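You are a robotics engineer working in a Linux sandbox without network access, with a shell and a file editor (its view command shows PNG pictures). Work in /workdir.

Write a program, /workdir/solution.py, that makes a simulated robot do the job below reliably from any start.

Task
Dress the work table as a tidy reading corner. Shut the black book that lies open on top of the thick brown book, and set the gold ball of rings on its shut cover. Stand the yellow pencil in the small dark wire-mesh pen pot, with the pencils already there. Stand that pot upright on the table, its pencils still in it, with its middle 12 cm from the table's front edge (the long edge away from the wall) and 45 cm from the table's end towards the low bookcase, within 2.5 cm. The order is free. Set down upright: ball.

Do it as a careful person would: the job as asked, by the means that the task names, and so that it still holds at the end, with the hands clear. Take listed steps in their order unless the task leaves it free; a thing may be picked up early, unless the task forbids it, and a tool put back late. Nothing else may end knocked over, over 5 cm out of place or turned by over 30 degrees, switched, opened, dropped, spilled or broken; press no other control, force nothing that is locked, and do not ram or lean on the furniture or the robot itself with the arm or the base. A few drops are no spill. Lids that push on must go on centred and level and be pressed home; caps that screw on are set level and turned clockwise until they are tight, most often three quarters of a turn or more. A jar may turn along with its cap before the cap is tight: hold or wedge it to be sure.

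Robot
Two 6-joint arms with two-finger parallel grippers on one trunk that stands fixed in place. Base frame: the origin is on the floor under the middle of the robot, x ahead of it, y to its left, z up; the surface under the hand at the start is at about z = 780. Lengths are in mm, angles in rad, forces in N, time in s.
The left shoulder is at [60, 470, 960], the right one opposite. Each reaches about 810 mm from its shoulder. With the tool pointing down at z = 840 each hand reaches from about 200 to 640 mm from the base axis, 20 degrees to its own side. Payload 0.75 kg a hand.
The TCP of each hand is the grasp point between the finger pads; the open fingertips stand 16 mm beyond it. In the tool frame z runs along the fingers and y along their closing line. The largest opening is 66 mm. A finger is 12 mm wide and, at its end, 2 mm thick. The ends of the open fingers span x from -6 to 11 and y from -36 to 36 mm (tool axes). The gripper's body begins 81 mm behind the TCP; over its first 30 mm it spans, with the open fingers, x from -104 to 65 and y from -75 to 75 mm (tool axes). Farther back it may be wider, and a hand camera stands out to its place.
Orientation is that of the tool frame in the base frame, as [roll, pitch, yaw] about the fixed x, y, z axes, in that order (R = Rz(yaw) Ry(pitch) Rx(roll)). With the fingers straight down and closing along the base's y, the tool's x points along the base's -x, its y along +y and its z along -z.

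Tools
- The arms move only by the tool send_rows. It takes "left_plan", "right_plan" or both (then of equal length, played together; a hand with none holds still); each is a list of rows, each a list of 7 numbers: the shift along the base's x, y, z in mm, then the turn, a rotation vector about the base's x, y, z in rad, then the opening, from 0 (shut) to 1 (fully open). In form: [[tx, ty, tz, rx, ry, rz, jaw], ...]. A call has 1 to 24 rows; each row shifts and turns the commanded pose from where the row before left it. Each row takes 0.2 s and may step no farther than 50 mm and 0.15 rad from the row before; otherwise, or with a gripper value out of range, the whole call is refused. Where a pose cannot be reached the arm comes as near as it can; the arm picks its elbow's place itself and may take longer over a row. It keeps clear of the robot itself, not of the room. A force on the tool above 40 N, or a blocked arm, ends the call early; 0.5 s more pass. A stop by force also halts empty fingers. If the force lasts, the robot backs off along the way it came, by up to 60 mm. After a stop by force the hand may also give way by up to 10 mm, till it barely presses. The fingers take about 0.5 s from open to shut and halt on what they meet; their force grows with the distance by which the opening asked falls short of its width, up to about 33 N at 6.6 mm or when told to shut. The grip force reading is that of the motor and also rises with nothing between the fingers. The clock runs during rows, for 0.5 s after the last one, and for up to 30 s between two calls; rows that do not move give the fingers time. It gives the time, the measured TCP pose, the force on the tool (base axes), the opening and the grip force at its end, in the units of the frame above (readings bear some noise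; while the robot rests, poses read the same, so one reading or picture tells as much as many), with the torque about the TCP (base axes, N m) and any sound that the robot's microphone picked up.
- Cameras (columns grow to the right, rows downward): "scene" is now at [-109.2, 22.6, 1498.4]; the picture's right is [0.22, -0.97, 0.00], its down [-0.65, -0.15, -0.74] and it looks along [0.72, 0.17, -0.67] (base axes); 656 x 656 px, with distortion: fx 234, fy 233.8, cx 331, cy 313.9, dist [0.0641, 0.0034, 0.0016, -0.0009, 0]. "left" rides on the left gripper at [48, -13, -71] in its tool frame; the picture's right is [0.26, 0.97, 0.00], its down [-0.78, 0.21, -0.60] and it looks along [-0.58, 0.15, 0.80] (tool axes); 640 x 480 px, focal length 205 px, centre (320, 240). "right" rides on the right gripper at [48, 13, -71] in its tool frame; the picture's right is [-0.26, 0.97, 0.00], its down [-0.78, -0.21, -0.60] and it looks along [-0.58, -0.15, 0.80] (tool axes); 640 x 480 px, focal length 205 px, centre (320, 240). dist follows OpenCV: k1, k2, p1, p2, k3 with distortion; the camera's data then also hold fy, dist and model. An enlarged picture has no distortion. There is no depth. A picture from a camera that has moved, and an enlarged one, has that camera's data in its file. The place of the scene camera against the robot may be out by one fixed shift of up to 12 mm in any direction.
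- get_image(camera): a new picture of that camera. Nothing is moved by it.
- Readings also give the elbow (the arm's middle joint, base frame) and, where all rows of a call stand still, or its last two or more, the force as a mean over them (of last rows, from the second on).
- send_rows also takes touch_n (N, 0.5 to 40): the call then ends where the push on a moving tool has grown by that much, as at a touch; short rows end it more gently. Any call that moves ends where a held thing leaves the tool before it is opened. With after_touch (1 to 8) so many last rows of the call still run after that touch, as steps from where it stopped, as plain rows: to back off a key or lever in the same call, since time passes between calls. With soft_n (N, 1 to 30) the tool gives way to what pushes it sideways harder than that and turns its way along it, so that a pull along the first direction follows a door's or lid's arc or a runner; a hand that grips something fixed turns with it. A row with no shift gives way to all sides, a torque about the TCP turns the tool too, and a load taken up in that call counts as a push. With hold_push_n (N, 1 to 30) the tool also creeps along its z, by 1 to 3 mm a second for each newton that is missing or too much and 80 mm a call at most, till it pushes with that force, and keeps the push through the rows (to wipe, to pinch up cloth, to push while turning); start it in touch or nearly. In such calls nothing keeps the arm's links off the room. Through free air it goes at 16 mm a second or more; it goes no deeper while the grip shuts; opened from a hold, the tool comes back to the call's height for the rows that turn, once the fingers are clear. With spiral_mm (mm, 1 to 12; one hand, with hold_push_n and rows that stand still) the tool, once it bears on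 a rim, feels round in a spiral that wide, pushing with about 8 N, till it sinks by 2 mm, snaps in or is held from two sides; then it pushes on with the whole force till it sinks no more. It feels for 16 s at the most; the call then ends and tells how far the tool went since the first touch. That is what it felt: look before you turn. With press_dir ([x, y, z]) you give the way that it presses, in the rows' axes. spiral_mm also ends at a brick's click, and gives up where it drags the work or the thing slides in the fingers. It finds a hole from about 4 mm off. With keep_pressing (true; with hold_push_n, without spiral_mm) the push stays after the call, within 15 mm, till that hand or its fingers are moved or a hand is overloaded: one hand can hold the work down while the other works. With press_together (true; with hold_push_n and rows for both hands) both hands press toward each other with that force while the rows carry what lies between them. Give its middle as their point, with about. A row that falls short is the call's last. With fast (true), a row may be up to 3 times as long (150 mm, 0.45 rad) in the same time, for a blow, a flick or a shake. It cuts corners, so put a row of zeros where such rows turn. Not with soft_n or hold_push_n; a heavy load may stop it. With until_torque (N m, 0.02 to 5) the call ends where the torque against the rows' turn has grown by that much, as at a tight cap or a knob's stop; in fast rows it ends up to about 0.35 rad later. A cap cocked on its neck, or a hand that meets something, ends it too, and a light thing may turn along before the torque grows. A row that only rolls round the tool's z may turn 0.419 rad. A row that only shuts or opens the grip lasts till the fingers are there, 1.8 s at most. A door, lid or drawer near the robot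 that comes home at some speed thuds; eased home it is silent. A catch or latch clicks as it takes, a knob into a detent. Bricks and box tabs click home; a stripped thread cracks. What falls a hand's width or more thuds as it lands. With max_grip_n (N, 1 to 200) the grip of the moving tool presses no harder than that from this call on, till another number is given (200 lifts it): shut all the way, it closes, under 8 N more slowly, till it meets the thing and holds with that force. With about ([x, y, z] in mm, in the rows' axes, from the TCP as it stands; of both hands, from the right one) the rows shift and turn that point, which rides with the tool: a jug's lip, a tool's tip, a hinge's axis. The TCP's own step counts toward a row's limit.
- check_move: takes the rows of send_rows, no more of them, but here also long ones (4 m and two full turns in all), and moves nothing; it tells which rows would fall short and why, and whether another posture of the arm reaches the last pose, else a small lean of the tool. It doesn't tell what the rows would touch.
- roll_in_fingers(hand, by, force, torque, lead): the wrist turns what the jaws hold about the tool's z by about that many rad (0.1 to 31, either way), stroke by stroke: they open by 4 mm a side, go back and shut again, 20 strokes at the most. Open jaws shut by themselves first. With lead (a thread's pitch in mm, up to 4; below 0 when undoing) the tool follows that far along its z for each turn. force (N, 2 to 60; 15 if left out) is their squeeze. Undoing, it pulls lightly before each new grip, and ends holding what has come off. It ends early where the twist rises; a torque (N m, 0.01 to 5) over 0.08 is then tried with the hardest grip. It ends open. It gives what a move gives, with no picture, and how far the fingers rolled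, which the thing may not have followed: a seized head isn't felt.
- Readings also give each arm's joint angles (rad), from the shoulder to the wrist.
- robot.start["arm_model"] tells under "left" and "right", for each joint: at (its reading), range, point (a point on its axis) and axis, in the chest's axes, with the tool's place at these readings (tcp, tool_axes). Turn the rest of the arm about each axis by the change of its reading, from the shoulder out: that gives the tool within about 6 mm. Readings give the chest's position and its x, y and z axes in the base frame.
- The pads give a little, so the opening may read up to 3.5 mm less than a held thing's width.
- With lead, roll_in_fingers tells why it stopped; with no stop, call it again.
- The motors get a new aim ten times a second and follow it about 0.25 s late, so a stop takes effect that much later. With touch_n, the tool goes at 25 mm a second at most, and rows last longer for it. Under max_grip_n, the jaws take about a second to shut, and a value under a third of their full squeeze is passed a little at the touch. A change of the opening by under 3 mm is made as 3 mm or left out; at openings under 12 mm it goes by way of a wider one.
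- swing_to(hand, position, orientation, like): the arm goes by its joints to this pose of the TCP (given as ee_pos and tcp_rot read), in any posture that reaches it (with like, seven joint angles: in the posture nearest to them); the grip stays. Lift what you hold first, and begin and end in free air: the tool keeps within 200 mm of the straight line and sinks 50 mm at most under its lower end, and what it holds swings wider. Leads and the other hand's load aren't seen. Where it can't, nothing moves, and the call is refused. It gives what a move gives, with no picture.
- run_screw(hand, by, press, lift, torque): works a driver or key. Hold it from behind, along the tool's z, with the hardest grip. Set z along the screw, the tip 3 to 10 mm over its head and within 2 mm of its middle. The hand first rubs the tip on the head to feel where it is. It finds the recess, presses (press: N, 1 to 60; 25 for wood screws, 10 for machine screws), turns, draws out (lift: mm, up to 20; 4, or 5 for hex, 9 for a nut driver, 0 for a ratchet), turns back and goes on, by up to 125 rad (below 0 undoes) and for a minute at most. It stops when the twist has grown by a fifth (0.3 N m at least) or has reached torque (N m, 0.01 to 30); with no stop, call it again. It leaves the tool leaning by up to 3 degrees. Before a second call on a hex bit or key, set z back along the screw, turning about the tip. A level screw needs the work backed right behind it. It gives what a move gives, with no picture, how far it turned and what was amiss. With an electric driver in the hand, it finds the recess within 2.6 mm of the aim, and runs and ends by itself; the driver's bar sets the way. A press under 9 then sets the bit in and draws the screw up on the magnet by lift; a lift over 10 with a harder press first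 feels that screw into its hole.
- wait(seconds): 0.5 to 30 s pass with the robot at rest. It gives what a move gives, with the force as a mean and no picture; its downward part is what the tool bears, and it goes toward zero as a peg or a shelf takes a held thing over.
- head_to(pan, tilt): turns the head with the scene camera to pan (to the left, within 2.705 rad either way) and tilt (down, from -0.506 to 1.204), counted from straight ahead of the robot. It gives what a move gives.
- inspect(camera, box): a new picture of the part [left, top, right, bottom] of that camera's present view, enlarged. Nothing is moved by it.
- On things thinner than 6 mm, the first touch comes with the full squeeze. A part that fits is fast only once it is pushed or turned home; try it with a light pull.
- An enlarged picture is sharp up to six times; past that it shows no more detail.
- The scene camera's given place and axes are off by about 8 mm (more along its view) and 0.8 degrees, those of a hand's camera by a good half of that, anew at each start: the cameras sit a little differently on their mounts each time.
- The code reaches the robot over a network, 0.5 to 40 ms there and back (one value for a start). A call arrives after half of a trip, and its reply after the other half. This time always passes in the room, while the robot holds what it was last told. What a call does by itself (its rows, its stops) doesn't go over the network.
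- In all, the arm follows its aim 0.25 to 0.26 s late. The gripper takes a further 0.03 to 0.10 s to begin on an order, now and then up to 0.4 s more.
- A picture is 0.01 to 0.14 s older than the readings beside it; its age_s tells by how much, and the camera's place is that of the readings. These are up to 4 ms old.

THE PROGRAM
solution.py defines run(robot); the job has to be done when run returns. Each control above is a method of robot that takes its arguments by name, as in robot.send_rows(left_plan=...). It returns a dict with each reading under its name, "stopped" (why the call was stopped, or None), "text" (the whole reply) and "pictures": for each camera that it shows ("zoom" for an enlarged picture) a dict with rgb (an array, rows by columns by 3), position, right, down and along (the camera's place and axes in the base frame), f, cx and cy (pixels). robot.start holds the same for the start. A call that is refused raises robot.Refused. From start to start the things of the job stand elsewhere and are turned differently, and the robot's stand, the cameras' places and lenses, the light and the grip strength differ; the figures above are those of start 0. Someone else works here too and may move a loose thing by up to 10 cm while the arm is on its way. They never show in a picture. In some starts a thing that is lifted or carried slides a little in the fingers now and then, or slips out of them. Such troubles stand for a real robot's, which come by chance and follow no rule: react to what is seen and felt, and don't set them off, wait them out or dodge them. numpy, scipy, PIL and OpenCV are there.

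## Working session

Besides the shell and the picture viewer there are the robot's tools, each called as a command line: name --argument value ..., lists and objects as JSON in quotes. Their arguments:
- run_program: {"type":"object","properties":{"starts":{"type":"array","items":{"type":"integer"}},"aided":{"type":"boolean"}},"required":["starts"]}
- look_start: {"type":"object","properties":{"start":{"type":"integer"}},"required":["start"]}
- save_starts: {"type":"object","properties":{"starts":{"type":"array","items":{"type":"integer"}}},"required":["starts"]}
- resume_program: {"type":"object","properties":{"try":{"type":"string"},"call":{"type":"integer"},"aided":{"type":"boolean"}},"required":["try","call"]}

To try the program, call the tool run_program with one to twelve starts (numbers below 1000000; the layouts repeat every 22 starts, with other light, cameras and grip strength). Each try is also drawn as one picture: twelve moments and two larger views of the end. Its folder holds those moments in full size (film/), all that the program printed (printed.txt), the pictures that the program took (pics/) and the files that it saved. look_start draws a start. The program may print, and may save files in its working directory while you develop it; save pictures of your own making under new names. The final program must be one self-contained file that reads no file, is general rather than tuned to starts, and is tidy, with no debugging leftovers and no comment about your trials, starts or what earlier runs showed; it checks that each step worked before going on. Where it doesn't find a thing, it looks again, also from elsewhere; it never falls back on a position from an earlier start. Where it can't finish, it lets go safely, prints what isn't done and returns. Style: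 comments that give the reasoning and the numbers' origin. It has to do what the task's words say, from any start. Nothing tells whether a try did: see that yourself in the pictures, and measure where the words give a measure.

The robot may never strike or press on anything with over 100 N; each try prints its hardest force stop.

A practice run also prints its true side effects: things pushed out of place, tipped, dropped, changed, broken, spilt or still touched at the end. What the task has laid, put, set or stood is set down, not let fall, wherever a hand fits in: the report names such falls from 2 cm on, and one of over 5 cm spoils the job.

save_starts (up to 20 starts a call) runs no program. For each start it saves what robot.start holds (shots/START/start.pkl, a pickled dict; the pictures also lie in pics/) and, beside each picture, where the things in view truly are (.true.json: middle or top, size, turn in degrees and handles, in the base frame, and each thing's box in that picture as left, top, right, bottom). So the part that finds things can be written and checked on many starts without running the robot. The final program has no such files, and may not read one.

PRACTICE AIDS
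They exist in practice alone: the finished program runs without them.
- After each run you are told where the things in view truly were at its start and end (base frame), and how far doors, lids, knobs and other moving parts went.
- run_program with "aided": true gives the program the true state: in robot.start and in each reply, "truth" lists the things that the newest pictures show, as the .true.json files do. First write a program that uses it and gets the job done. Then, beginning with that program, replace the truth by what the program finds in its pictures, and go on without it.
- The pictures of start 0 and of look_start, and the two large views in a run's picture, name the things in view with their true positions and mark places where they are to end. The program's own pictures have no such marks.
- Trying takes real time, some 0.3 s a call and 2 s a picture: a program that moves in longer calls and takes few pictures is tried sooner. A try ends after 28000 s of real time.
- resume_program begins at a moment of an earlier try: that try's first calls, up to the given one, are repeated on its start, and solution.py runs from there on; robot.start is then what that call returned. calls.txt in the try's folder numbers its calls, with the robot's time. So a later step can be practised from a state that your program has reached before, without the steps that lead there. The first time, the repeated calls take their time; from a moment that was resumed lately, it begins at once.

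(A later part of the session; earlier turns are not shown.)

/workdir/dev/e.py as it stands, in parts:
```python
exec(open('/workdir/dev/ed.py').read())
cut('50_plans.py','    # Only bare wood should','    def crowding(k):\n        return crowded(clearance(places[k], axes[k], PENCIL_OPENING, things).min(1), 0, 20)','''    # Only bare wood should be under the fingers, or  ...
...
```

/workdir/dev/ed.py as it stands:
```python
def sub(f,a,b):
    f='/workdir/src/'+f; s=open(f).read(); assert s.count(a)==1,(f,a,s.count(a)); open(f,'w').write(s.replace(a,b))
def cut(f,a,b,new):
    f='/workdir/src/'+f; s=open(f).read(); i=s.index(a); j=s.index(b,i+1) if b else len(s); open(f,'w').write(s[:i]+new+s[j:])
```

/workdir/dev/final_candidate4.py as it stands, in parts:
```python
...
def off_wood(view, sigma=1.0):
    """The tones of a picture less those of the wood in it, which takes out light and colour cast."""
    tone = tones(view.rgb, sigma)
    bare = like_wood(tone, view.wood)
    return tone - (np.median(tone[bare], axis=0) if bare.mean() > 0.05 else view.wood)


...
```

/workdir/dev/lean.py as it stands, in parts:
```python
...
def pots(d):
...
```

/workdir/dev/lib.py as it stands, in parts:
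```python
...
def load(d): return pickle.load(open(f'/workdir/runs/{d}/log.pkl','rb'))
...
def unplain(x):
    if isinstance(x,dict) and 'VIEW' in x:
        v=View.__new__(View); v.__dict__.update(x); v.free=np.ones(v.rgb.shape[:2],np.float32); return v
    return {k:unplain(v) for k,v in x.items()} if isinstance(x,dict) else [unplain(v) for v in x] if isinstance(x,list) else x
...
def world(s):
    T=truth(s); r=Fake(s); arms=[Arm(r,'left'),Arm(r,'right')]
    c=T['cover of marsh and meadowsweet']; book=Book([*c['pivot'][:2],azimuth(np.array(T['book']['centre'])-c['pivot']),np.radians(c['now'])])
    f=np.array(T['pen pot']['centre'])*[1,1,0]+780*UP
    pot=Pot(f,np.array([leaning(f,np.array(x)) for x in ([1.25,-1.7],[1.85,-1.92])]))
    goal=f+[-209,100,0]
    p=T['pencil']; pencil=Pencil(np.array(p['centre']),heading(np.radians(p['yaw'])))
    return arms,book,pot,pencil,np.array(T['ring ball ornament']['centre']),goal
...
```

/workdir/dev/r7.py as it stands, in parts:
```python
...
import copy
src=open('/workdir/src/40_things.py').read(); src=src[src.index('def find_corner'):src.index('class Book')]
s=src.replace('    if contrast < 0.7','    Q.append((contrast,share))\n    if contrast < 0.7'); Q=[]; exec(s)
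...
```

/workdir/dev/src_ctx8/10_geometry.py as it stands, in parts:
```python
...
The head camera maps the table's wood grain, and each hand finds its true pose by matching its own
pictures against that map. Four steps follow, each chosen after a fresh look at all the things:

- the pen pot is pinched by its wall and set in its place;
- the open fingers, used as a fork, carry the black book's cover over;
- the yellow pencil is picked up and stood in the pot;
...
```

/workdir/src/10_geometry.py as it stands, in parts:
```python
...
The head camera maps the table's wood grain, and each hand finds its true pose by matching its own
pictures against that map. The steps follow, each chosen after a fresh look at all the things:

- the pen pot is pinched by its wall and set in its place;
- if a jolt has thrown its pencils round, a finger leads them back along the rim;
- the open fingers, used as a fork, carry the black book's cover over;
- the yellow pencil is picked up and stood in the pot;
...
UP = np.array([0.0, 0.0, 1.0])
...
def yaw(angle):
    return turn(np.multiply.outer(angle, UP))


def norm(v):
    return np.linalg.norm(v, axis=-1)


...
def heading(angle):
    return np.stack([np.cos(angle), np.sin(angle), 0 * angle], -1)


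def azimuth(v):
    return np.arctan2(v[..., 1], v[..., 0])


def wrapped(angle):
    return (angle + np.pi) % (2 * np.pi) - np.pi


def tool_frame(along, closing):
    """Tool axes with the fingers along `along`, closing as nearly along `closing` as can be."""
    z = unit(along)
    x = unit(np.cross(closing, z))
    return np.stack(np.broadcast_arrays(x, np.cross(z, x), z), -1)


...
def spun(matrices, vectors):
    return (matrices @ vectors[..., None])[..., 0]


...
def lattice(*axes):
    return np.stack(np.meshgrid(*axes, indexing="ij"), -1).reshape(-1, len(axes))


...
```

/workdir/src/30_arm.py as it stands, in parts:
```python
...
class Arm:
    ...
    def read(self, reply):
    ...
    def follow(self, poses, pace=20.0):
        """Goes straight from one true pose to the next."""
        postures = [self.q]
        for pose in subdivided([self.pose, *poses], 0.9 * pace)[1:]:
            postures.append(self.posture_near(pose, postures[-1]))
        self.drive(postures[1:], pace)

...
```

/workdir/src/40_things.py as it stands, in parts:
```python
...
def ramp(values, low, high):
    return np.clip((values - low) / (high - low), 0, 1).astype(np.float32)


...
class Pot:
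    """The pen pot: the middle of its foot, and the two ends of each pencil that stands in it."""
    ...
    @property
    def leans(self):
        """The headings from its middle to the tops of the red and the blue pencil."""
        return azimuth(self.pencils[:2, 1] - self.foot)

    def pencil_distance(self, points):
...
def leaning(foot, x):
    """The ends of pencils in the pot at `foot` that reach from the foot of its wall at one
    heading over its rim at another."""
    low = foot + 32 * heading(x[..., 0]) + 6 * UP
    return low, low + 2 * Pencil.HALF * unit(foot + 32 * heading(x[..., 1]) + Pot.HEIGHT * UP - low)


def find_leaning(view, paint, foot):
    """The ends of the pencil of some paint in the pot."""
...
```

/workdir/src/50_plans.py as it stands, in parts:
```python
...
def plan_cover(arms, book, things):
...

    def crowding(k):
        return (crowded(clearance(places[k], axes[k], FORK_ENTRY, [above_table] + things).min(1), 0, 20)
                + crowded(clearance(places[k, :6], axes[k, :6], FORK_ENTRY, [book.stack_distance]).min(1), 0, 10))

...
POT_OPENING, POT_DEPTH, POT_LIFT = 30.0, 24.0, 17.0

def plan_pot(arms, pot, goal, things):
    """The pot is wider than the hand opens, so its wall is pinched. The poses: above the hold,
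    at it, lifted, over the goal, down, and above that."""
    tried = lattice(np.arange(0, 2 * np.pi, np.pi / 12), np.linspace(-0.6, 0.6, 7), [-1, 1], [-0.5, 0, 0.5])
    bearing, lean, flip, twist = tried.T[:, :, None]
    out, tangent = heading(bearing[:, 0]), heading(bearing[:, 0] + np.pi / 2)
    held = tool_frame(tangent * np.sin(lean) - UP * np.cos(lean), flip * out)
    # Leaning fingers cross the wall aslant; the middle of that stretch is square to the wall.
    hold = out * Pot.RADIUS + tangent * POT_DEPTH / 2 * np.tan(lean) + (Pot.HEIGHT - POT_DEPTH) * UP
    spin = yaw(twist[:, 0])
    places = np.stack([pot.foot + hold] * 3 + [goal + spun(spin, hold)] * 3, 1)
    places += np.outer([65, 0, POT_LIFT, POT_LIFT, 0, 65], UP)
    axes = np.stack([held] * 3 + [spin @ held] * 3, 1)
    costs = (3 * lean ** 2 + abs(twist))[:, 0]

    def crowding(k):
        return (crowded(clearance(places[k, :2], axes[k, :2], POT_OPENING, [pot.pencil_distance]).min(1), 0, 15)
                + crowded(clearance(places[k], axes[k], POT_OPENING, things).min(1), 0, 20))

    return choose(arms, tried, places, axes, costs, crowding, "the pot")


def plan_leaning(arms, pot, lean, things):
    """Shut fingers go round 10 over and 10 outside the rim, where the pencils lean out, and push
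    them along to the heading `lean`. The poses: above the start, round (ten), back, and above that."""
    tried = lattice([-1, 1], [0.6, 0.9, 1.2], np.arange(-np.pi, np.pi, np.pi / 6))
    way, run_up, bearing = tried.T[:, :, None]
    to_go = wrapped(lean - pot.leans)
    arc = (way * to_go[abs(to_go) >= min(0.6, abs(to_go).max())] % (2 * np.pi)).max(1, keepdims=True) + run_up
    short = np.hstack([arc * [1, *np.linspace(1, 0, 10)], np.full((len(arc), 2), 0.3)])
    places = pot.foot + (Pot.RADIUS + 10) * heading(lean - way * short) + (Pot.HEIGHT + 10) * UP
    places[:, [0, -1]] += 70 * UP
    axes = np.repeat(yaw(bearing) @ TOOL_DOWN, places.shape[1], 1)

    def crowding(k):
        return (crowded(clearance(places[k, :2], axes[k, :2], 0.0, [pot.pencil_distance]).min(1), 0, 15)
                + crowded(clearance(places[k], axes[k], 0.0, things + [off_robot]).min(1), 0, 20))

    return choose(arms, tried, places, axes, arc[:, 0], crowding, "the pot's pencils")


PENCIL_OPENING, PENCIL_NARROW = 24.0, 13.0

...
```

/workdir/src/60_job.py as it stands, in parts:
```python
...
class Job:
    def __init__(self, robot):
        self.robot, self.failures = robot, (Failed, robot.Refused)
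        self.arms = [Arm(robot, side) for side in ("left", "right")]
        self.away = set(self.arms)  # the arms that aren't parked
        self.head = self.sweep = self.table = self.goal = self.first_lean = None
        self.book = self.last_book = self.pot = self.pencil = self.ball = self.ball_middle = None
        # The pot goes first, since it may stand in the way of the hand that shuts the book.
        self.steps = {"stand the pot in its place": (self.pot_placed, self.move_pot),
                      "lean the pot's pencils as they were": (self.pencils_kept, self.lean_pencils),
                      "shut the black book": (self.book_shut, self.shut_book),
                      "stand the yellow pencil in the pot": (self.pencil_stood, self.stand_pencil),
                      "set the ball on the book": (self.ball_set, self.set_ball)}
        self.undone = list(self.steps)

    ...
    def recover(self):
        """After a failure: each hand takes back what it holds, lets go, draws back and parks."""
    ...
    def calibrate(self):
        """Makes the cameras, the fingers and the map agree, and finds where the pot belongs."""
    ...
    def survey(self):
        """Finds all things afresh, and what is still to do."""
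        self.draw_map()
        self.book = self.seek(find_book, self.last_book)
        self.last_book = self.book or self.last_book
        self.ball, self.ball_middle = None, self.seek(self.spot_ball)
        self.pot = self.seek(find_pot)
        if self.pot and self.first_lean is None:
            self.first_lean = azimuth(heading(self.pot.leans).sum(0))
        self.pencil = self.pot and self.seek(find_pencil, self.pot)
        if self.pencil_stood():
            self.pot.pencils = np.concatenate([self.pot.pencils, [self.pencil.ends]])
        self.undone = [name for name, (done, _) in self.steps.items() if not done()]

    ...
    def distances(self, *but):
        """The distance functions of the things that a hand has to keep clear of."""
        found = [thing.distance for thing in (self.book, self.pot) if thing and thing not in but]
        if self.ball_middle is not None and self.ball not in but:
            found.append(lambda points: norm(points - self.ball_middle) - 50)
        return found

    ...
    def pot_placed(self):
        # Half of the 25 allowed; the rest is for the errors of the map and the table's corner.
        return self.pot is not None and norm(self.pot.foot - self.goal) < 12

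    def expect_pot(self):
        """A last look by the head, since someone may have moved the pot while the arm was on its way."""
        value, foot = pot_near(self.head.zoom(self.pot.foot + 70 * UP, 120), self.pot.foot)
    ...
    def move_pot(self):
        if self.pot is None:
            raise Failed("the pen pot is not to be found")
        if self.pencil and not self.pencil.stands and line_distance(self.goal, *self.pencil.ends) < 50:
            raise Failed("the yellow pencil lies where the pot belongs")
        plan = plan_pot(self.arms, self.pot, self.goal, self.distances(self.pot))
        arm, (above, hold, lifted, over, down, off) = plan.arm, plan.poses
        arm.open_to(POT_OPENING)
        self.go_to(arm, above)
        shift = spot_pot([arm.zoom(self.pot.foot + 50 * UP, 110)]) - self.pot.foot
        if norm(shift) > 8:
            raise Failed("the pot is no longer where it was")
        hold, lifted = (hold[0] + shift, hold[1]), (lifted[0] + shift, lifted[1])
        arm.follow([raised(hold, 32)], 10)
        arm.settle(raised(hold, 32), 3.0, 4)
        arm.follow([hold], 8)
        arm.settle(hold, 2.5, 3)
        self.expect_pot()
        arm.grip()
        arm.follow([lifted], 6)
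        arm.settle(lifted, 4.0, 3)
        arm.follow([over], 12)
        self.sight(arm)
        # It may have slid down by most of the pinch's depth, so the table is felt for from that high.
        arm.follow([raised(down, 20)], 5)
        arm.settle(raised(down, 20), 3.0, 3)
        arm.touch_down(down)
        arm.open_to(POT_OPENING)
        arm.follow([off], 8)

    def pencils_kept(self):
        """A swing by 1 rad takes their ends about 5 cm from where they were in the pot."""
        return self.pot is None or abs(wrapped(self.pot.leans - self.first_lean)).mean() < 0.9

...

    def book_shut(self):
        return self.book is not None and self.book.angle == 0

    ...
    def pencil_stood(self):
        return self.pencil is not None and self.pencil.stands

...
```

run_program --starts '[0]' --aided true

```text
start 0: the program ran to its end; ended at 353 s after 217 calls; force stops 0; side effects: none; picture: runs/046_start0/film.png
truly, at the start (base frame, mm): pencil middle [575.0, 253.0, 784.0], turned -160.0 degrees; pen pot middle [580.0, 100.0, 829.0], turned -90.0 degrees; cover of marsh and meadowsweet middle [399.0, -102.0, 859.0], turned to 163.7 degrees (shut 0.0, open 185.0); ring ball ornament middle [319.0, -166.0, 828.0], turned -158.0 degrees; book middle [529.0, -101.0, 825.0], turned -90.0 degrees; work table top top [666.0, -50.0, 780.0], turned -90.0 degrees; inner swivel ring middle [319.0, -166.0, 828.0], turned to -0.0 degrees (shut 0.0, open 360.0); outer swivel ring middle [319.0, -166.0, 828.0], turned to -0.0 degrees (shut 0.0, open 360.0); middle swivel ring middle [319.0, -166.0, 828.0], turned to -0.0 degrees (shut 0.0, open 360.0); pages of marsh and meadowsweet middle [527.0, -101.0, 833.0], turned to -0.0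 degrees (shut 0.0, open 180.0); cover of the far side of the moor middle [524.0, -100.0, 819.0], turned to -0.0 degrees (shut 0.0, open 185.0); pencil middle [570.0, 84.0, 857.0], turned -91.0 degrees; pencil middle [583.0, 83.0, 856.0], turned -99.0 degrees
truly, at the end (base frame, mm): pencil middle [575.0, 253.0, 784.0], turned -160.0 degrees; pen pot middle [500.0, 155.0, 829.0], turned 31.0 degrees; cover of marsh and meadowsweet middle [399.0, -102.0, 859.0], turned to 163.7 degrees (shut 0.0, open 185.0); ring ball ornament middle [319.0, -166.0, 828.0], turned -158.0 degrees; book middle [529.0, -101.0, 825.0], turned -90.0 degrees; work table top top [666.0, -50.0, 780.0], turned -90.0 degrees; spray bottle trigger middle [592.0, -710.0, 1005.0], turned to -0.0 degrees (shut 0.0, open 20.0); spray bottle middle [580.0, -675.0, 915.0], turned 110.0 degrees; sponge middle [570.0, -525.0, 796.0]; inner swivel ring middle [319.0, -166.0, 828.0], turned to -0.0 degrees (shut 0.0, open 360.0); outer swivel ring middle [319.0, -166.0, 828.0], turned to -0.0 degrees (shut 0.0, open 360.0); middle swivel ring middle [319.0, -166.0, 828.0], turned to -0.0 degrees (shut 0.0, open 360.0)
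truly, parts that move: cover of marsh and meadowsweet turns from 0 (shut) to 185 (open) degrees: 163.7 at the start, 163.7 to 163.7 on the way, 163.7 at the end; inner swivel ring turns from 0 (shut) to 360 (open) degrees: -0 at the start, -0 to -0 on the way, -0 at the end; outer swivel ring turns from 0 (shut) to 360 (open) degrees: -0 at the start, -0 to -0 on the way, -0 at the end; middle swivel ring turns from 0 (shut) to 360 (open) degrees: -0 at the start, -0 to -0 on the way, -0 at the end; pages of marsh and meadowsweet turns from 0 (shut) to 180 (open) degrees: -0 at the start, -0 to -0 on the way, -0 at the end; cover of the far side of the moor turns from 0 (shut) to 185 (open) degrees: -0 at the start, -0 to -0 on the way, -0 at the end; spray bottle trigger turns from 0 (shut) to 20 (open) degrees: -0 at the start, -0 to -0 on the way, -0 at the end; pages of the far side of the moor turns from 0 (shut) to 180 (open) degrees: -0 at the start, -0 to -0 on the way, -0 at the end
moved [380.0, 193.0, 829.0] -82.0 [([-8, -17, 27], -86.0), ([4, -16, 27], -92.0)] tops [-78.5 -88.5] lows [ 78.8 110.3] True
to 92 [416.0, 187.0, 829.0] 15.0 [([9, 19, 29], 107.0), ([-17, 6, 27], 134.0)] tops [138.9  93.6] lows [-53.5 -47.7] True
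to -87 [381.0, 171.0, 829.0] 103.0 [([17, -4, 27], -37.0), ([-1, -20, 28], -58.0)] tops [-31.6 -68.7] lows [128.9 141.8] True
to 26 [400.0, 164.0, 829.0] 131.0 [([0, 22, 29], 45.0), ([6, 17, 28], 46.0)] tops [61.4 51.9] lows [-156.6 -143.7] True
to -87 [431.0, 162.0, 829.0] 70.0 [] tops [-50.1 -58.1] lows [123.2 137.5] True
to 123 [461.0, 155.0, 829.0] 127.0 [] tops [77.  61.5] lows [-112.2 -102.2] False
to -87 [500.0, 155.0, 829.0] 31.0 [] tops [ -84.5 -146.6] lows [88.8 45.8] True
```

```bash
cd /workdir && python - <<'E'
exec(open('/workdir/dev/ed.py').read())
import re
s=open('/workdir/src/50_plans.py').read()
a=s.index('def plan_leaning'); b=s.index('PENCIL_OPENING, PENCIL_NARROW =')
open('/workdir/src/50_plans.py','w').write(s[:a]+s[b:])
s=open('/workdir/src/60_job.py').read()
a=s.index('    def pencils_kept'); b=s.index('    def book_shut(self)')
open('/workdir/src/60_job.py','w').write(s[:a]+s[b:])
sub('10_geometry.py','''The steps follow, each chosen after a fresh look at all the things:

- the pen pot is pinched by its wall and set in its place;
- if a jolt has thrown its pencils round, a finger leads them back along the rim;
''','''Four steps follow, each chosen after a fresh look at all the things:

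- the pen pot is pinched by its wall and set in its place, its pencils leaning as they did;
''')
sub('60_job.py','''                      "lean the pot's pencils as they were": (self.pencils_kept, self.lean_pencils),
''','')
sub('40_things.py','''    def leans(self):
        """The headings from its middle to the tops of the red and the blue pencil."""
        return azimuth(self.pencils[:2, 1] - self.foot)
''','''    def lean(self):
        """The heading in which the red and the blue pencil lean, taken together."""
        return azimuth((self.pencils[:2, 1] - self.foot).sum(0))
''')
sub('60_job.py','azimuth(heading(self.pot.leans).sum(0))','self.pot.lean')
sub('60_job.py','''        # Half of the 25 allowed; the rest is for the errors of the map and the table's corner.
        return self.pot is not None and norm(self.pot.foot - self.goal) < 12
''','''        # Half of the 25 allowed; the rest is for the errors of the map and the table's corner.
        there = self.pot is not None and norm(self.pot.foot - self.goal) < 12
        # A jolt can throw its pencils round; 0.8 rad takes their tops 5 cm out of place.
        return there and abs(wrapped(self.pot.lean - self.first_lean)) < 0.8
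''')
sub('60_job.py','''        plan = plan_pot(self.arms, self.pot, self.goal, self.distances(self.pot))
        arm, (above, hold, lifted, over, down, off) = plan.arm, plan.poses
''','''        plan = plan_pot(self.arms, self.pot, self.goal, self.first_lean, self.distances(self.pot))
        arm, (above, hold, lifted, midway, over, down, off) = plan.arm, plan.poses
''')
sub('60_job.py','''        arm.follow([over], 12)
''','''        arm.follow([midway, over], 12)
''')
s=open('/workdir/src/50_plans.py').read()
a=s.index('def plan_pot'); b=s.index('    def crowding',a)
new='''def plan_pot(arms, pot, goal, heading_wanted, things):
    """The pot is wider than the hand opens, so its wall is pinched. It is turned on the way so that
    its pencils lean at the heading wanted, or nearer to it. The poses: above the hold, at it,
    lifted, midway, over the goal, down, and above that."""
    tried = lattice(np.arange(0, 2 * np.pi, np.pi / 12), np.linspace(-0.6, 0.6, 7), [-1, 1], np.linspace(-3, 3, 13))
    amiss = abs(wrapped(pot.lean + tried[:, 3] - heading_wanted))
    keep = amiss < max(0.7, abs(wrapped(pot.lean - heading_wanted)) - 0.7)
    tried, amiss = tried[keep], amiss[keep]
    bearing, lean, flip, twist = tried.T[:, :, None]
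    out, tangent = heading(bearing[:, 0]), heading(bearing[:, 0] + np.pi / 2)
    held = tool_frame(tangent * np.sin(lean) - UP * np.cos(lean), flip * out)
    # Leaning fingers cross the wall aslant; the middle of that stretch is square to the wall.
    hold = out * Pot.RADIUS + tangent * POT_DEPTH / 2 * np.tan(lean) + (Pot.HEIGHT - POT_DEPTH) * UP
    shares = np.array([0, 0, 0, 0.5, 1, 1, 1])
    spins = yaw(twist * shares)
    feet = pot.foot + np.outer(shares, goal - pot.foot) + np.outer([65, 0, *[POT_LIFT] * 3, 0, 65], UP)
    places, axes = feet + spun(spins, hold[:, None]), spins @ held[:, None]
    costs = 3 * lean[:, 0] ** 2 + amiss

'''
open('/workdir/src/50_plans.py','w').write(s[:a]+new+s[b:])
E
sed -i 's/heading_wanted/wanted/g; s/lean at the heading wanted/lean at the heading `wanted`/' src/50_plans.py
cat > dev/turn.py <<'E'

_plan_pot=plan_pot
def plan_pot(*a):
    p=_plan_pot(*a); print('plan',p.arm.side,p.x.round(2).tolist(),round(p.cost,1)); return p
def go(robot):
    job=Job(robot); job.calibrate(); job.first_lean=np.radians(-92)
    for _ in range(5):
        job.survey(); print('lean %d'%np.degrees(job.pot.lean),job.pot.foot-job.goal)
        if job.pot_placed(): break
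        try: job.move_pot()
        except Failed as e: print(e); job.recover()
E
./mk turn
cat > dev/r14.py <<'E'
exec(open('/workdir/dev/lib.py').read())
import io,contextlib
old={}
for f in sorted(glob.glob('/workdir/dev/src_ctx8/*.py')): exec(open(f).read(),old)
S=sorted(int(p.split('/')[-1]) for p in glob.glob('/workdir/shots/*') if p.split('/')[-1].isdigit())
seen=set()
for s in S:
    if s%22 in seen: continue
    try: arms,book,pot,pencil,ball,goal=world(s)
    except Exception as e: continue
    seen.add(s%22); things=[book.distance,lambda p:norm(p-ball)-50]
    t=time.time(); p=plan_pot(arms,pot,goal,pot.lean,things); t=time.time()-t; o=old['plan_pot'](arms,pot,goal,things)
    line=f'{s} same {np.allclose(p.x,o.x)} {t:.1f}s |'
    for sw in (1.0,1.6,2.3,3.1,-2.3,-1.6,-1.0):
        P=Pot(goal,np.array([leaning(goal,np.array(x)+sw) for x in ([1.25,-1.7],[1.85,-1.92])]))
        try: q=plan_pot(arms,P,goal,pot.lean,things); line+=f' {q.arm.side[0]}{wrapped(sw+q.x[3]):+.1f}/{q.cost:.1f}'
        except Failed: line+=' --'
    print(line)
D=pickle.load(open('/workdir/dev/pots.pkl','rb')); E=[]
for d,x in D.items():
    L=[]
    for n,v,foot in x:
        v=unplain(v); tone=off_wood(v); paints = ramp(tone[..., 0], 0.3, 0.7), ramp(-tone[..., 1], 0.45, 0.7)
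        L.append(Pot(foot,np.array([find_leaning(v,p,foot) for p in paints])).lean)
    E.append((round(np.degrees(abs(wrapped(np.array(L)-L[0])).max())),d[9:]))
print(sorted(E)[::-1][:14])
E
python dev/r14.py
```

```text
ok 2105 lines
0 same True 0.3s | l+0.0/0.0 l+0.1/0.1 l-0.2/0.2 l+0.1/0.1 l+0.2/0.2 l-0.1/0.1 l+0.0/0.0
1 same True 0.3s | l+0.0/0.0 l+0.1/0.1 l-0.2/0.2 l+0.1/0.1 l+0.2/0.2 l-0.1/0.1 l+0.0/0.0
2 same True 0.6s | l+0.0/0.0 l+0.1/0.1 l-0.2/0.2 l+0.1/0.1 l+0.2/0.2 l-0.1/0.1 l+0.0/0.0
3 same True 0.3s | l+0.0/0.0 l+0.1/0.1 l-0.2/0.2 l+0.1/0.1 l+0.2/0.2 l-0.1/0.1 l+0.0/0.0
4 same True 0.5s | l+0.0/0.0 l+0.1/0.1 l-0.2/0.2 l+0.1/0.1 l+0.2/0.2 l-0.1/0.1 l+0.0/0.0
5 same True 0.1s | l+0.0/0.0 l+0.1/0.1 l-0.2/0.2 l+0.1/0.1 l+0.2/0.2 l-0.1/0.1 l+0.0/0.0
6 same True 0.1s | l+0.0/0.0 l+0.1/0.1 l-0.2/0.2 l+0.1/0.1 l+0.2/0.2 l-0.1/0.1 l+0.0/0.0
7 same True 0.6s | l+0.0/0.0 l+0.1/0.1 l-0.2/0.2 l+0.1/0.1 l+0.2/0.2 l-0.1/0.1 l+0.0/0.0
8 same True 0.6s | l+0.0/0.0 l+0.1/0.1 l-0.2/0.2 l+0.1/0.1 l+0.2/0.2 l-0.1/0.1 l+0.0/0.0
9 same True 0.3s | l+0.0/0.0 l+0.1/0.1 l-0.2/0.2 l+0.1/0.1 l+0.2/0.2 l-0.1/0.1 l+0.0/0.0
10 same True 0.3s | l+0.0/0.0 l+0.1/0.1 l-0.2/0.2 l+0.1/0.1 l+0.2/0.2 l-0.1/0.1 l+0.0/0.0
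11 same True 0.6s | l+0.0/0.0 l+0.1/0.1 l-0.2/0.2 l+0.1/0.1 l+0.2/0.2 l-0.1/0.1 l+0.0/0.0
12 same True 0.6s | l+0.0/0.0 l+0.1/0.1 l-0.2/0.2 l+0.1/0.1 l+0.2/0.2 l-0.1/0.1 l+0.0/0.0
13 same True 0.3s | l+0.0/0.0 l+0.1/0.1 l-0.2/0.2 l+0.1/0.1 l+0.2/0.2 l-0.1/0.1 l+0.0/0.0
14 same True 0.3s | l+0.0/0.0 l+0.1/0.1 l-0.2/0.2 l+0.1/0.1 l+0.2/0.2 l-0.1/0.1 l+0.0/0.0
15 same True 0.3s | l+0.0/0.0 l+0.1/0.1 l-0.2/0.2 l+0.1/0.1 l+0.2/0.2 l-0.1/0.1 l+0.0/0.0
16 same True 0.6s | l+0.0/0.0 l+0.1/0.1 l-0.2/0.2 l+0.1/0.1 l+0.2/0.2 l-0.1/0.1 l+0.0/0.0
17 same True 0.1s | l+0.0/0.0 l+0.1/0.1 l-0.2/0.2 l+0.1/0.1 l+0.2/0.2 l-0.1/0.1 l+0.0/0.0
18 same True 0.5s | l+0.0/0.0 l+0.1/0.1 l-0.2/0.2 l+0.1/0.1 l+0.2/0.2 l-0.1/0.1 l+0.0/0.0
19 same True 0.3s | l+0.0/0.0 l+0.1/0.1 l-0.2/0.2 l+0.1/0.1 l+0.2/0.2 l-0.1/0.1 l+0.0/0.0
20 same True 0.2s | l+0.0/0.0 l+0.1/0.1 l-0.2/0.2 l+0.1/0.1 l+0.2/0.2 l-0.1/0.1 l+0.0/0.0
21 same True 0.3s | l+0.0/0.0 l+0.1/0.1 l-0.2/0.2 l+0.1/0.1 l+0.2/0.2 l-0.1/0.1 l+0.0/0.0
[(160, '235'), (147, '242'), (97, '232'), (42, '207'), (40, '210'), (40, '122'), (37, '129'), (36, '211'), (35, '214'), (34, '218'), (34, '119'), (34, '113'), (33, '245'), (31, '241')]
```

resume_program --try "041_start242" --call 78

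```text
start 242: the program crashed; ended at 115 s after 0 calls; force stops 0; side effects: blue pencil was pushed out of place; red pencil was pushed out of place; picture: runs/047_start242/film.png
truly, at the start (base frame, mm): pencil middle [575.0, 253.0, 784.0], turned -160.0 degrees; pen pot middle [580.0, 100.0, 829.0], turned -90.0 degrees; cover of marsh and meadowsweet middle [399.0, -102.0, 859.0], turned to 163.7 degrees (shut 0.0, open 185.0); ring ball ornament middle [319.0, -166.0, 828.0], turned -158.0 degrees; book middle [529.0, -101.0, 825.0], turned -90.0 degrees; work table top top [666.0, -50.0, 780.0], turned -90.0 degrees; outer swivel ring middle [319.0, -166.0, 828.0], turned to -0.0 degrees (shut 0.0, open 360.0); inner swivel ring middle [319.0, -166.0, 828.0], turned to -0.0 degrees (shut 0.0, open 360.0); middle swivel ring middle [319.0, -166.0, 828.0], turned to -0.0 degrees (shut 0.0, open 360.0); pencil middle [570.0, 84.0, 857.0], turned -91.0 degrees; pencil middle [583.0, 83.0, 856.0], turned -99.0 degrees; pages of marsh and meadowsweet middle [527.0, -101.0, 833.0], turned to -0.0 degrees (shut 0.0, open 180.0); cover of the far side of the moor middle [524.0, -100.0, 819.0], turned to -0.0 degrees (shut 0.0, open 185.0); pages of the far side of the moor middle [518.0, -100.0, 809.0], turned to -0.0 degrees (shut 0.0, open 180.0); book middle [520.0, -100.0, 790.0], turned -90.0 degrees
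truly, at the end (base frame, mm): pencil middle [575.0, 253.0, 784.0], turned -160.0 degrees; pen pot middle [381.0, 200.0, 829.0], turned -89.0 degrees; cover of marsh and meadowsweet middle [399.0, -102.0, 859.0], turned to 163.7 degrees (shut 0.0, open 185.0); ring ball ornament middle [319.0, -166.0, 828.0], turned -158.0 degrees; book middle [529.0, -101.0, 825.0], turned -90.0 degrees; work table top top [666.0, -50.0, 780.0], turned -90.0 degrees; spray bottle trigger middle [592.0, -710.0, 1005.0], turned to -0.0 degrees (shut 0.0, open 20.0); pencil middle [365.0, 213.0, 857.0], turned 105.0 degrees; pencil middle [364.0, 202.0, 858.0], turned 135.0 degrees; spray bottle middle [580.0, -675.0, 915.0], turned 110.0 degrees; sponge middle [570.0, -525.0, 796.0]; inner swivel ring middle [319.0, -166.0, 828.0], turned to -0.0 degrees (shut 0.0, open 360.0); outer swivel ring middle [319.0, -166.0, 828.0], turned to -0.0 degrees (shut 0.0, open 360.0); middle swivel ring middle [319.0, -166.0, 828.0], turned to -0.0 degrees (shut 0.0, open 360.0)
truly, parts that move: cover of marsh and meadowsweet turns from 0 (shut) to 185 (open) degrees: 163.7 at the start, 163.7 to 163.7 on the way, 163.7 at the end; outer swivel ring turns from 0 (shut) to 360 (open) degrees: -0 at the start, -0 to -0 on the way, -0 at the end; inner swivel ring turns from 0 (shut) to 360 (open) degrees: -0 at the start, -0 to -0 on the way, -0 at the end; middle swivel ring turns from 0 (shut) to 360 (open) degrees: -0 at the start, -0 to -0 on the way, -0 at the end; pages of marsh and meadowsweet turns from 0 (shut) to 180 (open) degrees: -0 at the start, -0 to -0 on the way, -0 at the end; cover of the far side of the moor turns from 0 (shut) to 185 (open) degrees: -0 at the start, -0 to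 -0 on the way, -0 at the end; pages of the far side of the moor turns from 0 (shut) to 180 (open) degrees: -0 at the start, -0 to -0 on the way, -0 at the end; middle work table drawer slides from 0 (shut) to 637 (open) mm: 0 at the start, 0 to 0 on the way, 0 at the end
Traceback (most recent call last):
  File "solution.py", line 2093, in run
    try: go(robot)
         ~~^^^^^^^
  File "solution.py", line 2100, in go
    job=Job(robot); job.calibrate(); job.first_lean=np.radians(-92)
  File "solution.py", line 1698, in __init__
    self.arms = [Arm(robot, side) for side in ("left", "right")]
                 ~~~^^^^^^^^^^^^^
  File "solution.py", line 547, in __init__
    camera = View(robot.start["pictures"][side])
                  ~~~~~~~~~~~~~~~~~~~~~~~^^^^^^
KeyError: 'left'
```

```bash
cd /workdir && python - <<'E'
exec(open('/workdir/dev/ed.py').read())
sub('60_job.py','''        # A jolt can throw its pencils round; 0.8 rad takes their tops 5 cm out of place.
        return there and abs(wrapped(self.pot.lean - self.first_lean)) < 0.8
''','''        # A jolt can throw its pencils round; 0.8 rad takes their tops 5 cm out of place. Where the
        # yellow one hides their lower ends, their lean may be misjudged by as much again.
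        return there and abs(wrapped(self.pot.lean - self.first_lean)) < (1.6 if self.pencil_stood() else 0.8)
''')
E
sed -i 's/^def go(robot):/def go(robot):\n    robot.start=dict(robot.start,pictures={c:robot.get_image(camera=c)["pictures"][c] for c in ("left","right","scene")})/' dev/turn.py && ./mk turn
```

```text
ok 2107 lines
```

resume_program --try "041_start242" --call 78

```text
start 242: the program ran to its end; ended at 219 s after 88 calls; force stops 0; side effects: none; picture: runs/048_start242/film.png
truly, at the start (base frame, mm): pencil middle [575.0, 253.0, 784.0], turned -160.0 degrees; pen pot middle [580.0, 100.0, 829.0], turned -90.0 degrees; cover of marsh and meadowsweet middle [399.0, -102.0, 859.0], turned to 163.7 degrees (shut 0.0, open 185.0); ring ball ornament middle [319.0, -166.0, 828.0], turned -158.0 degrees; book middle [529.0, -101.0, 825.0], turned -90.0 degrees; work table top top [666.0, -50.0, 780.0], turned -90.0 degrees; outer swivel ring middle [319.0, -166.0, 828.0], turned to -0.0 degrees (shut 0.0, open 360.0); inner swivel ring middle [319.0, -166.0, 828.0], turned to -0.0 degrees (shut 0.0, open 360.0); middle swivel ring middle [319.0, -166.0, 828.0], turned to -0.0 degrees (shut 0.0, open 360.0); pencil middle [570.0, 84.0, 857.0], turned -91.0 degrees; pencil middle [583.0, 83.0, 856.0], turned -99.0 degrees; pages of marsh and meadowsweet middle [527.0, -101.0, 833.0], turned to -0.0 degrees (shut 0.0, open 180.0); cover of the far side of the moor middle [524.0, -100.0, 819.0], turned to -0.0 degrees (shut 0.0, open 185.0); pages of the far side of the moor middle [518.0, -100.0, 809.0], turned to -0.0 degrees (shut 0.0, open 180.0); book middle [520.0, -100.0, 790.0], turned -90.0 degrees
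truly, at the end (base frame, mm): pencil middle [575.0, 253.0, 784.0], turned -160.0 degrees; pen pot middle [372.0, 198.0, 829.0], turned 58.0 degrees; cover of marsh and meadowsweet middle [399.0, -102.0, 859.0], turned to 163.7 degrees (shut 0.0, open 185.0); ring ball ornament middle [319.0, -166.0, 828.0], turned -158.0 degrees; book middle [529.0, -101.0, 825.0], turned -90.0 degrees; work table top top [666.0, -50.0, 780.0], turned -90.0 degrees; spray bottle trigger middle [592.0, -710.0, 1005.0], turned to -0.0 degrees (shut 0.0, open 20.0); pencil middle [389.0, 187.0, 858.0], turned -72.0 degrees; pencil middle [373.0, 179.0, 856.0], turned -114.0 degrees; spray bottle middle [580.0, -675.0, 915.0], turned 110.0 degrees; sponge middle [570.0, -525.0, 796.0]
truly, parts that move: cover of marsh and meadowsweet turns from 0 (shut) to 185 (open) degrees: 163.7 at the start, 163.7 to 163.7 on the way, 163.7 at the end; outer swivel ring turns from 0 (shut) to 360 (open) degrees: -0 at the start, -0 to -0 on the way, -0 at the end; inner swivel ring turns from 0 (shut) to 360 (open) degrees: -0 at the start, -0 to -0 on the way, -0 at the end; middle swivel ring turns from 0 (shut) to 360 (open) degrees: -0 at the start, -0 to -0 on the way, -0 at the end; pages of marsh and meadowsweet turns from 0 (shut) to 180 (open) degrees: -0 at the start, -0 to -0 on the way, -0 at the end; cover of the far side of the moor turns from 0 (shut) to 185 (open) degrees: -0 at the start, -0 to -0 on the way, -0 at the end; pages of the far side of the moor turns from 0 (shut) to 180 (open) degrees: -0 at the start, -0 to -0 on the way, -0 at the end; spray bottle trigger turns from 0 (shut) to 20 (open) degrees: -0 at the start, -0 to -0 on the way, -0 at the end
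lean 119 [9.  1.5 0. ]
plan left [0.0, 0.0, 1.0, 2.5] 0.1
lean -77 [-0.3 -1.1  0. ]
```

```bash
cd /workdir && ./mk && cp solution.py dev/final_candidate5.py && diff dev/final_candidate4.py solution.py | grep '^>'
```

```text
ok 2076 lines
> - the pen pot is pinched by its wall and set in its place, its pencils leaning as they did;
> def wrapped(angle):
>     return (angle + np.pi) % (2 * np.pi) - np.pi
> 
> 
>         roll = wrapped(np.arctan2(-axes[..., 1, 0], -axes[..., 0, 0]) - bearing)
>         q[..., 5] = wrapped(q[..., 5])
>     @property
>     def lean(self):
>         """The heading in which the red and the blue pencil lean, taken together."""
>         return azimuth((self.pencils[:2, 1] - self.foot).sum(0))
> 
> def plan_pot(arms, pot, goal, wanted, things):
>     """The pot is wider than the hand opens, so its wall is pinched. It is turned on the way so that
>     its pencils lean at the heading `wanted`, or nearer to it. The poses: above the hold, at it,
>     lifted, midway, over the goal, down, and above that."""
>     tried = lattice(np.arange(0, 2 * np.pi, np.pi / 12), np.linspace(-0.6, 0.6, 7), [-1, 1], np.linspace(-3, 3, 13))
>     amiss = abs(wrapped(pot.lean + tried[:, 3] - wanted))
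>     keep = amiss < max(0.7, abs(wrapped(pot.lean - wanted)) - 0.7)
>     tried, amiss = tried[keep], amiss[keep]
>     shares = np.array([0, 0, 0, 0.5, 1, 1, 1])
>     spins = yaw(twist * shares)
>     feet = pot.foot + np.outer(shares, goal - pot.foot) + np.outer([65, 0, *[POT_LIFT] * 3, 0, 65], UP)
>     places, axes = feet + spun(spins, hold[:, None]), spins @ held[:, None]
>     costs = 3 * lean[:, 0] ** 2 + amiss
>         self.head = self.sweep = self.table = self.goal = self.first_lean = None
>         if self.pot and self.first_lean is None:
>             self.first_lean = self.pot.lean
>         there = self.pot is not None and norm(self.pot.foot - self.goal) < 12
>         # A jolt can throw its pencils round; 0.8 rad takes their tops 5 cm out of place. Where the
>         # yellow one hides their lower ends, their lean may be misjudged by as much again.
>         return there and abs(wrapped(self.pot.lean - self.first_lean)) < (1.6 if self.pencil_stood() else 0.8)
>         plan = plan_pot(self.arms, self.pot, self.goal, self.first_lean, self.distances(self.pot))
>         arm, (above, hold, lifted, midway, over, down, off) = plan.arm, plan.poses
>         arm.follow([midway, over], 12)
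```

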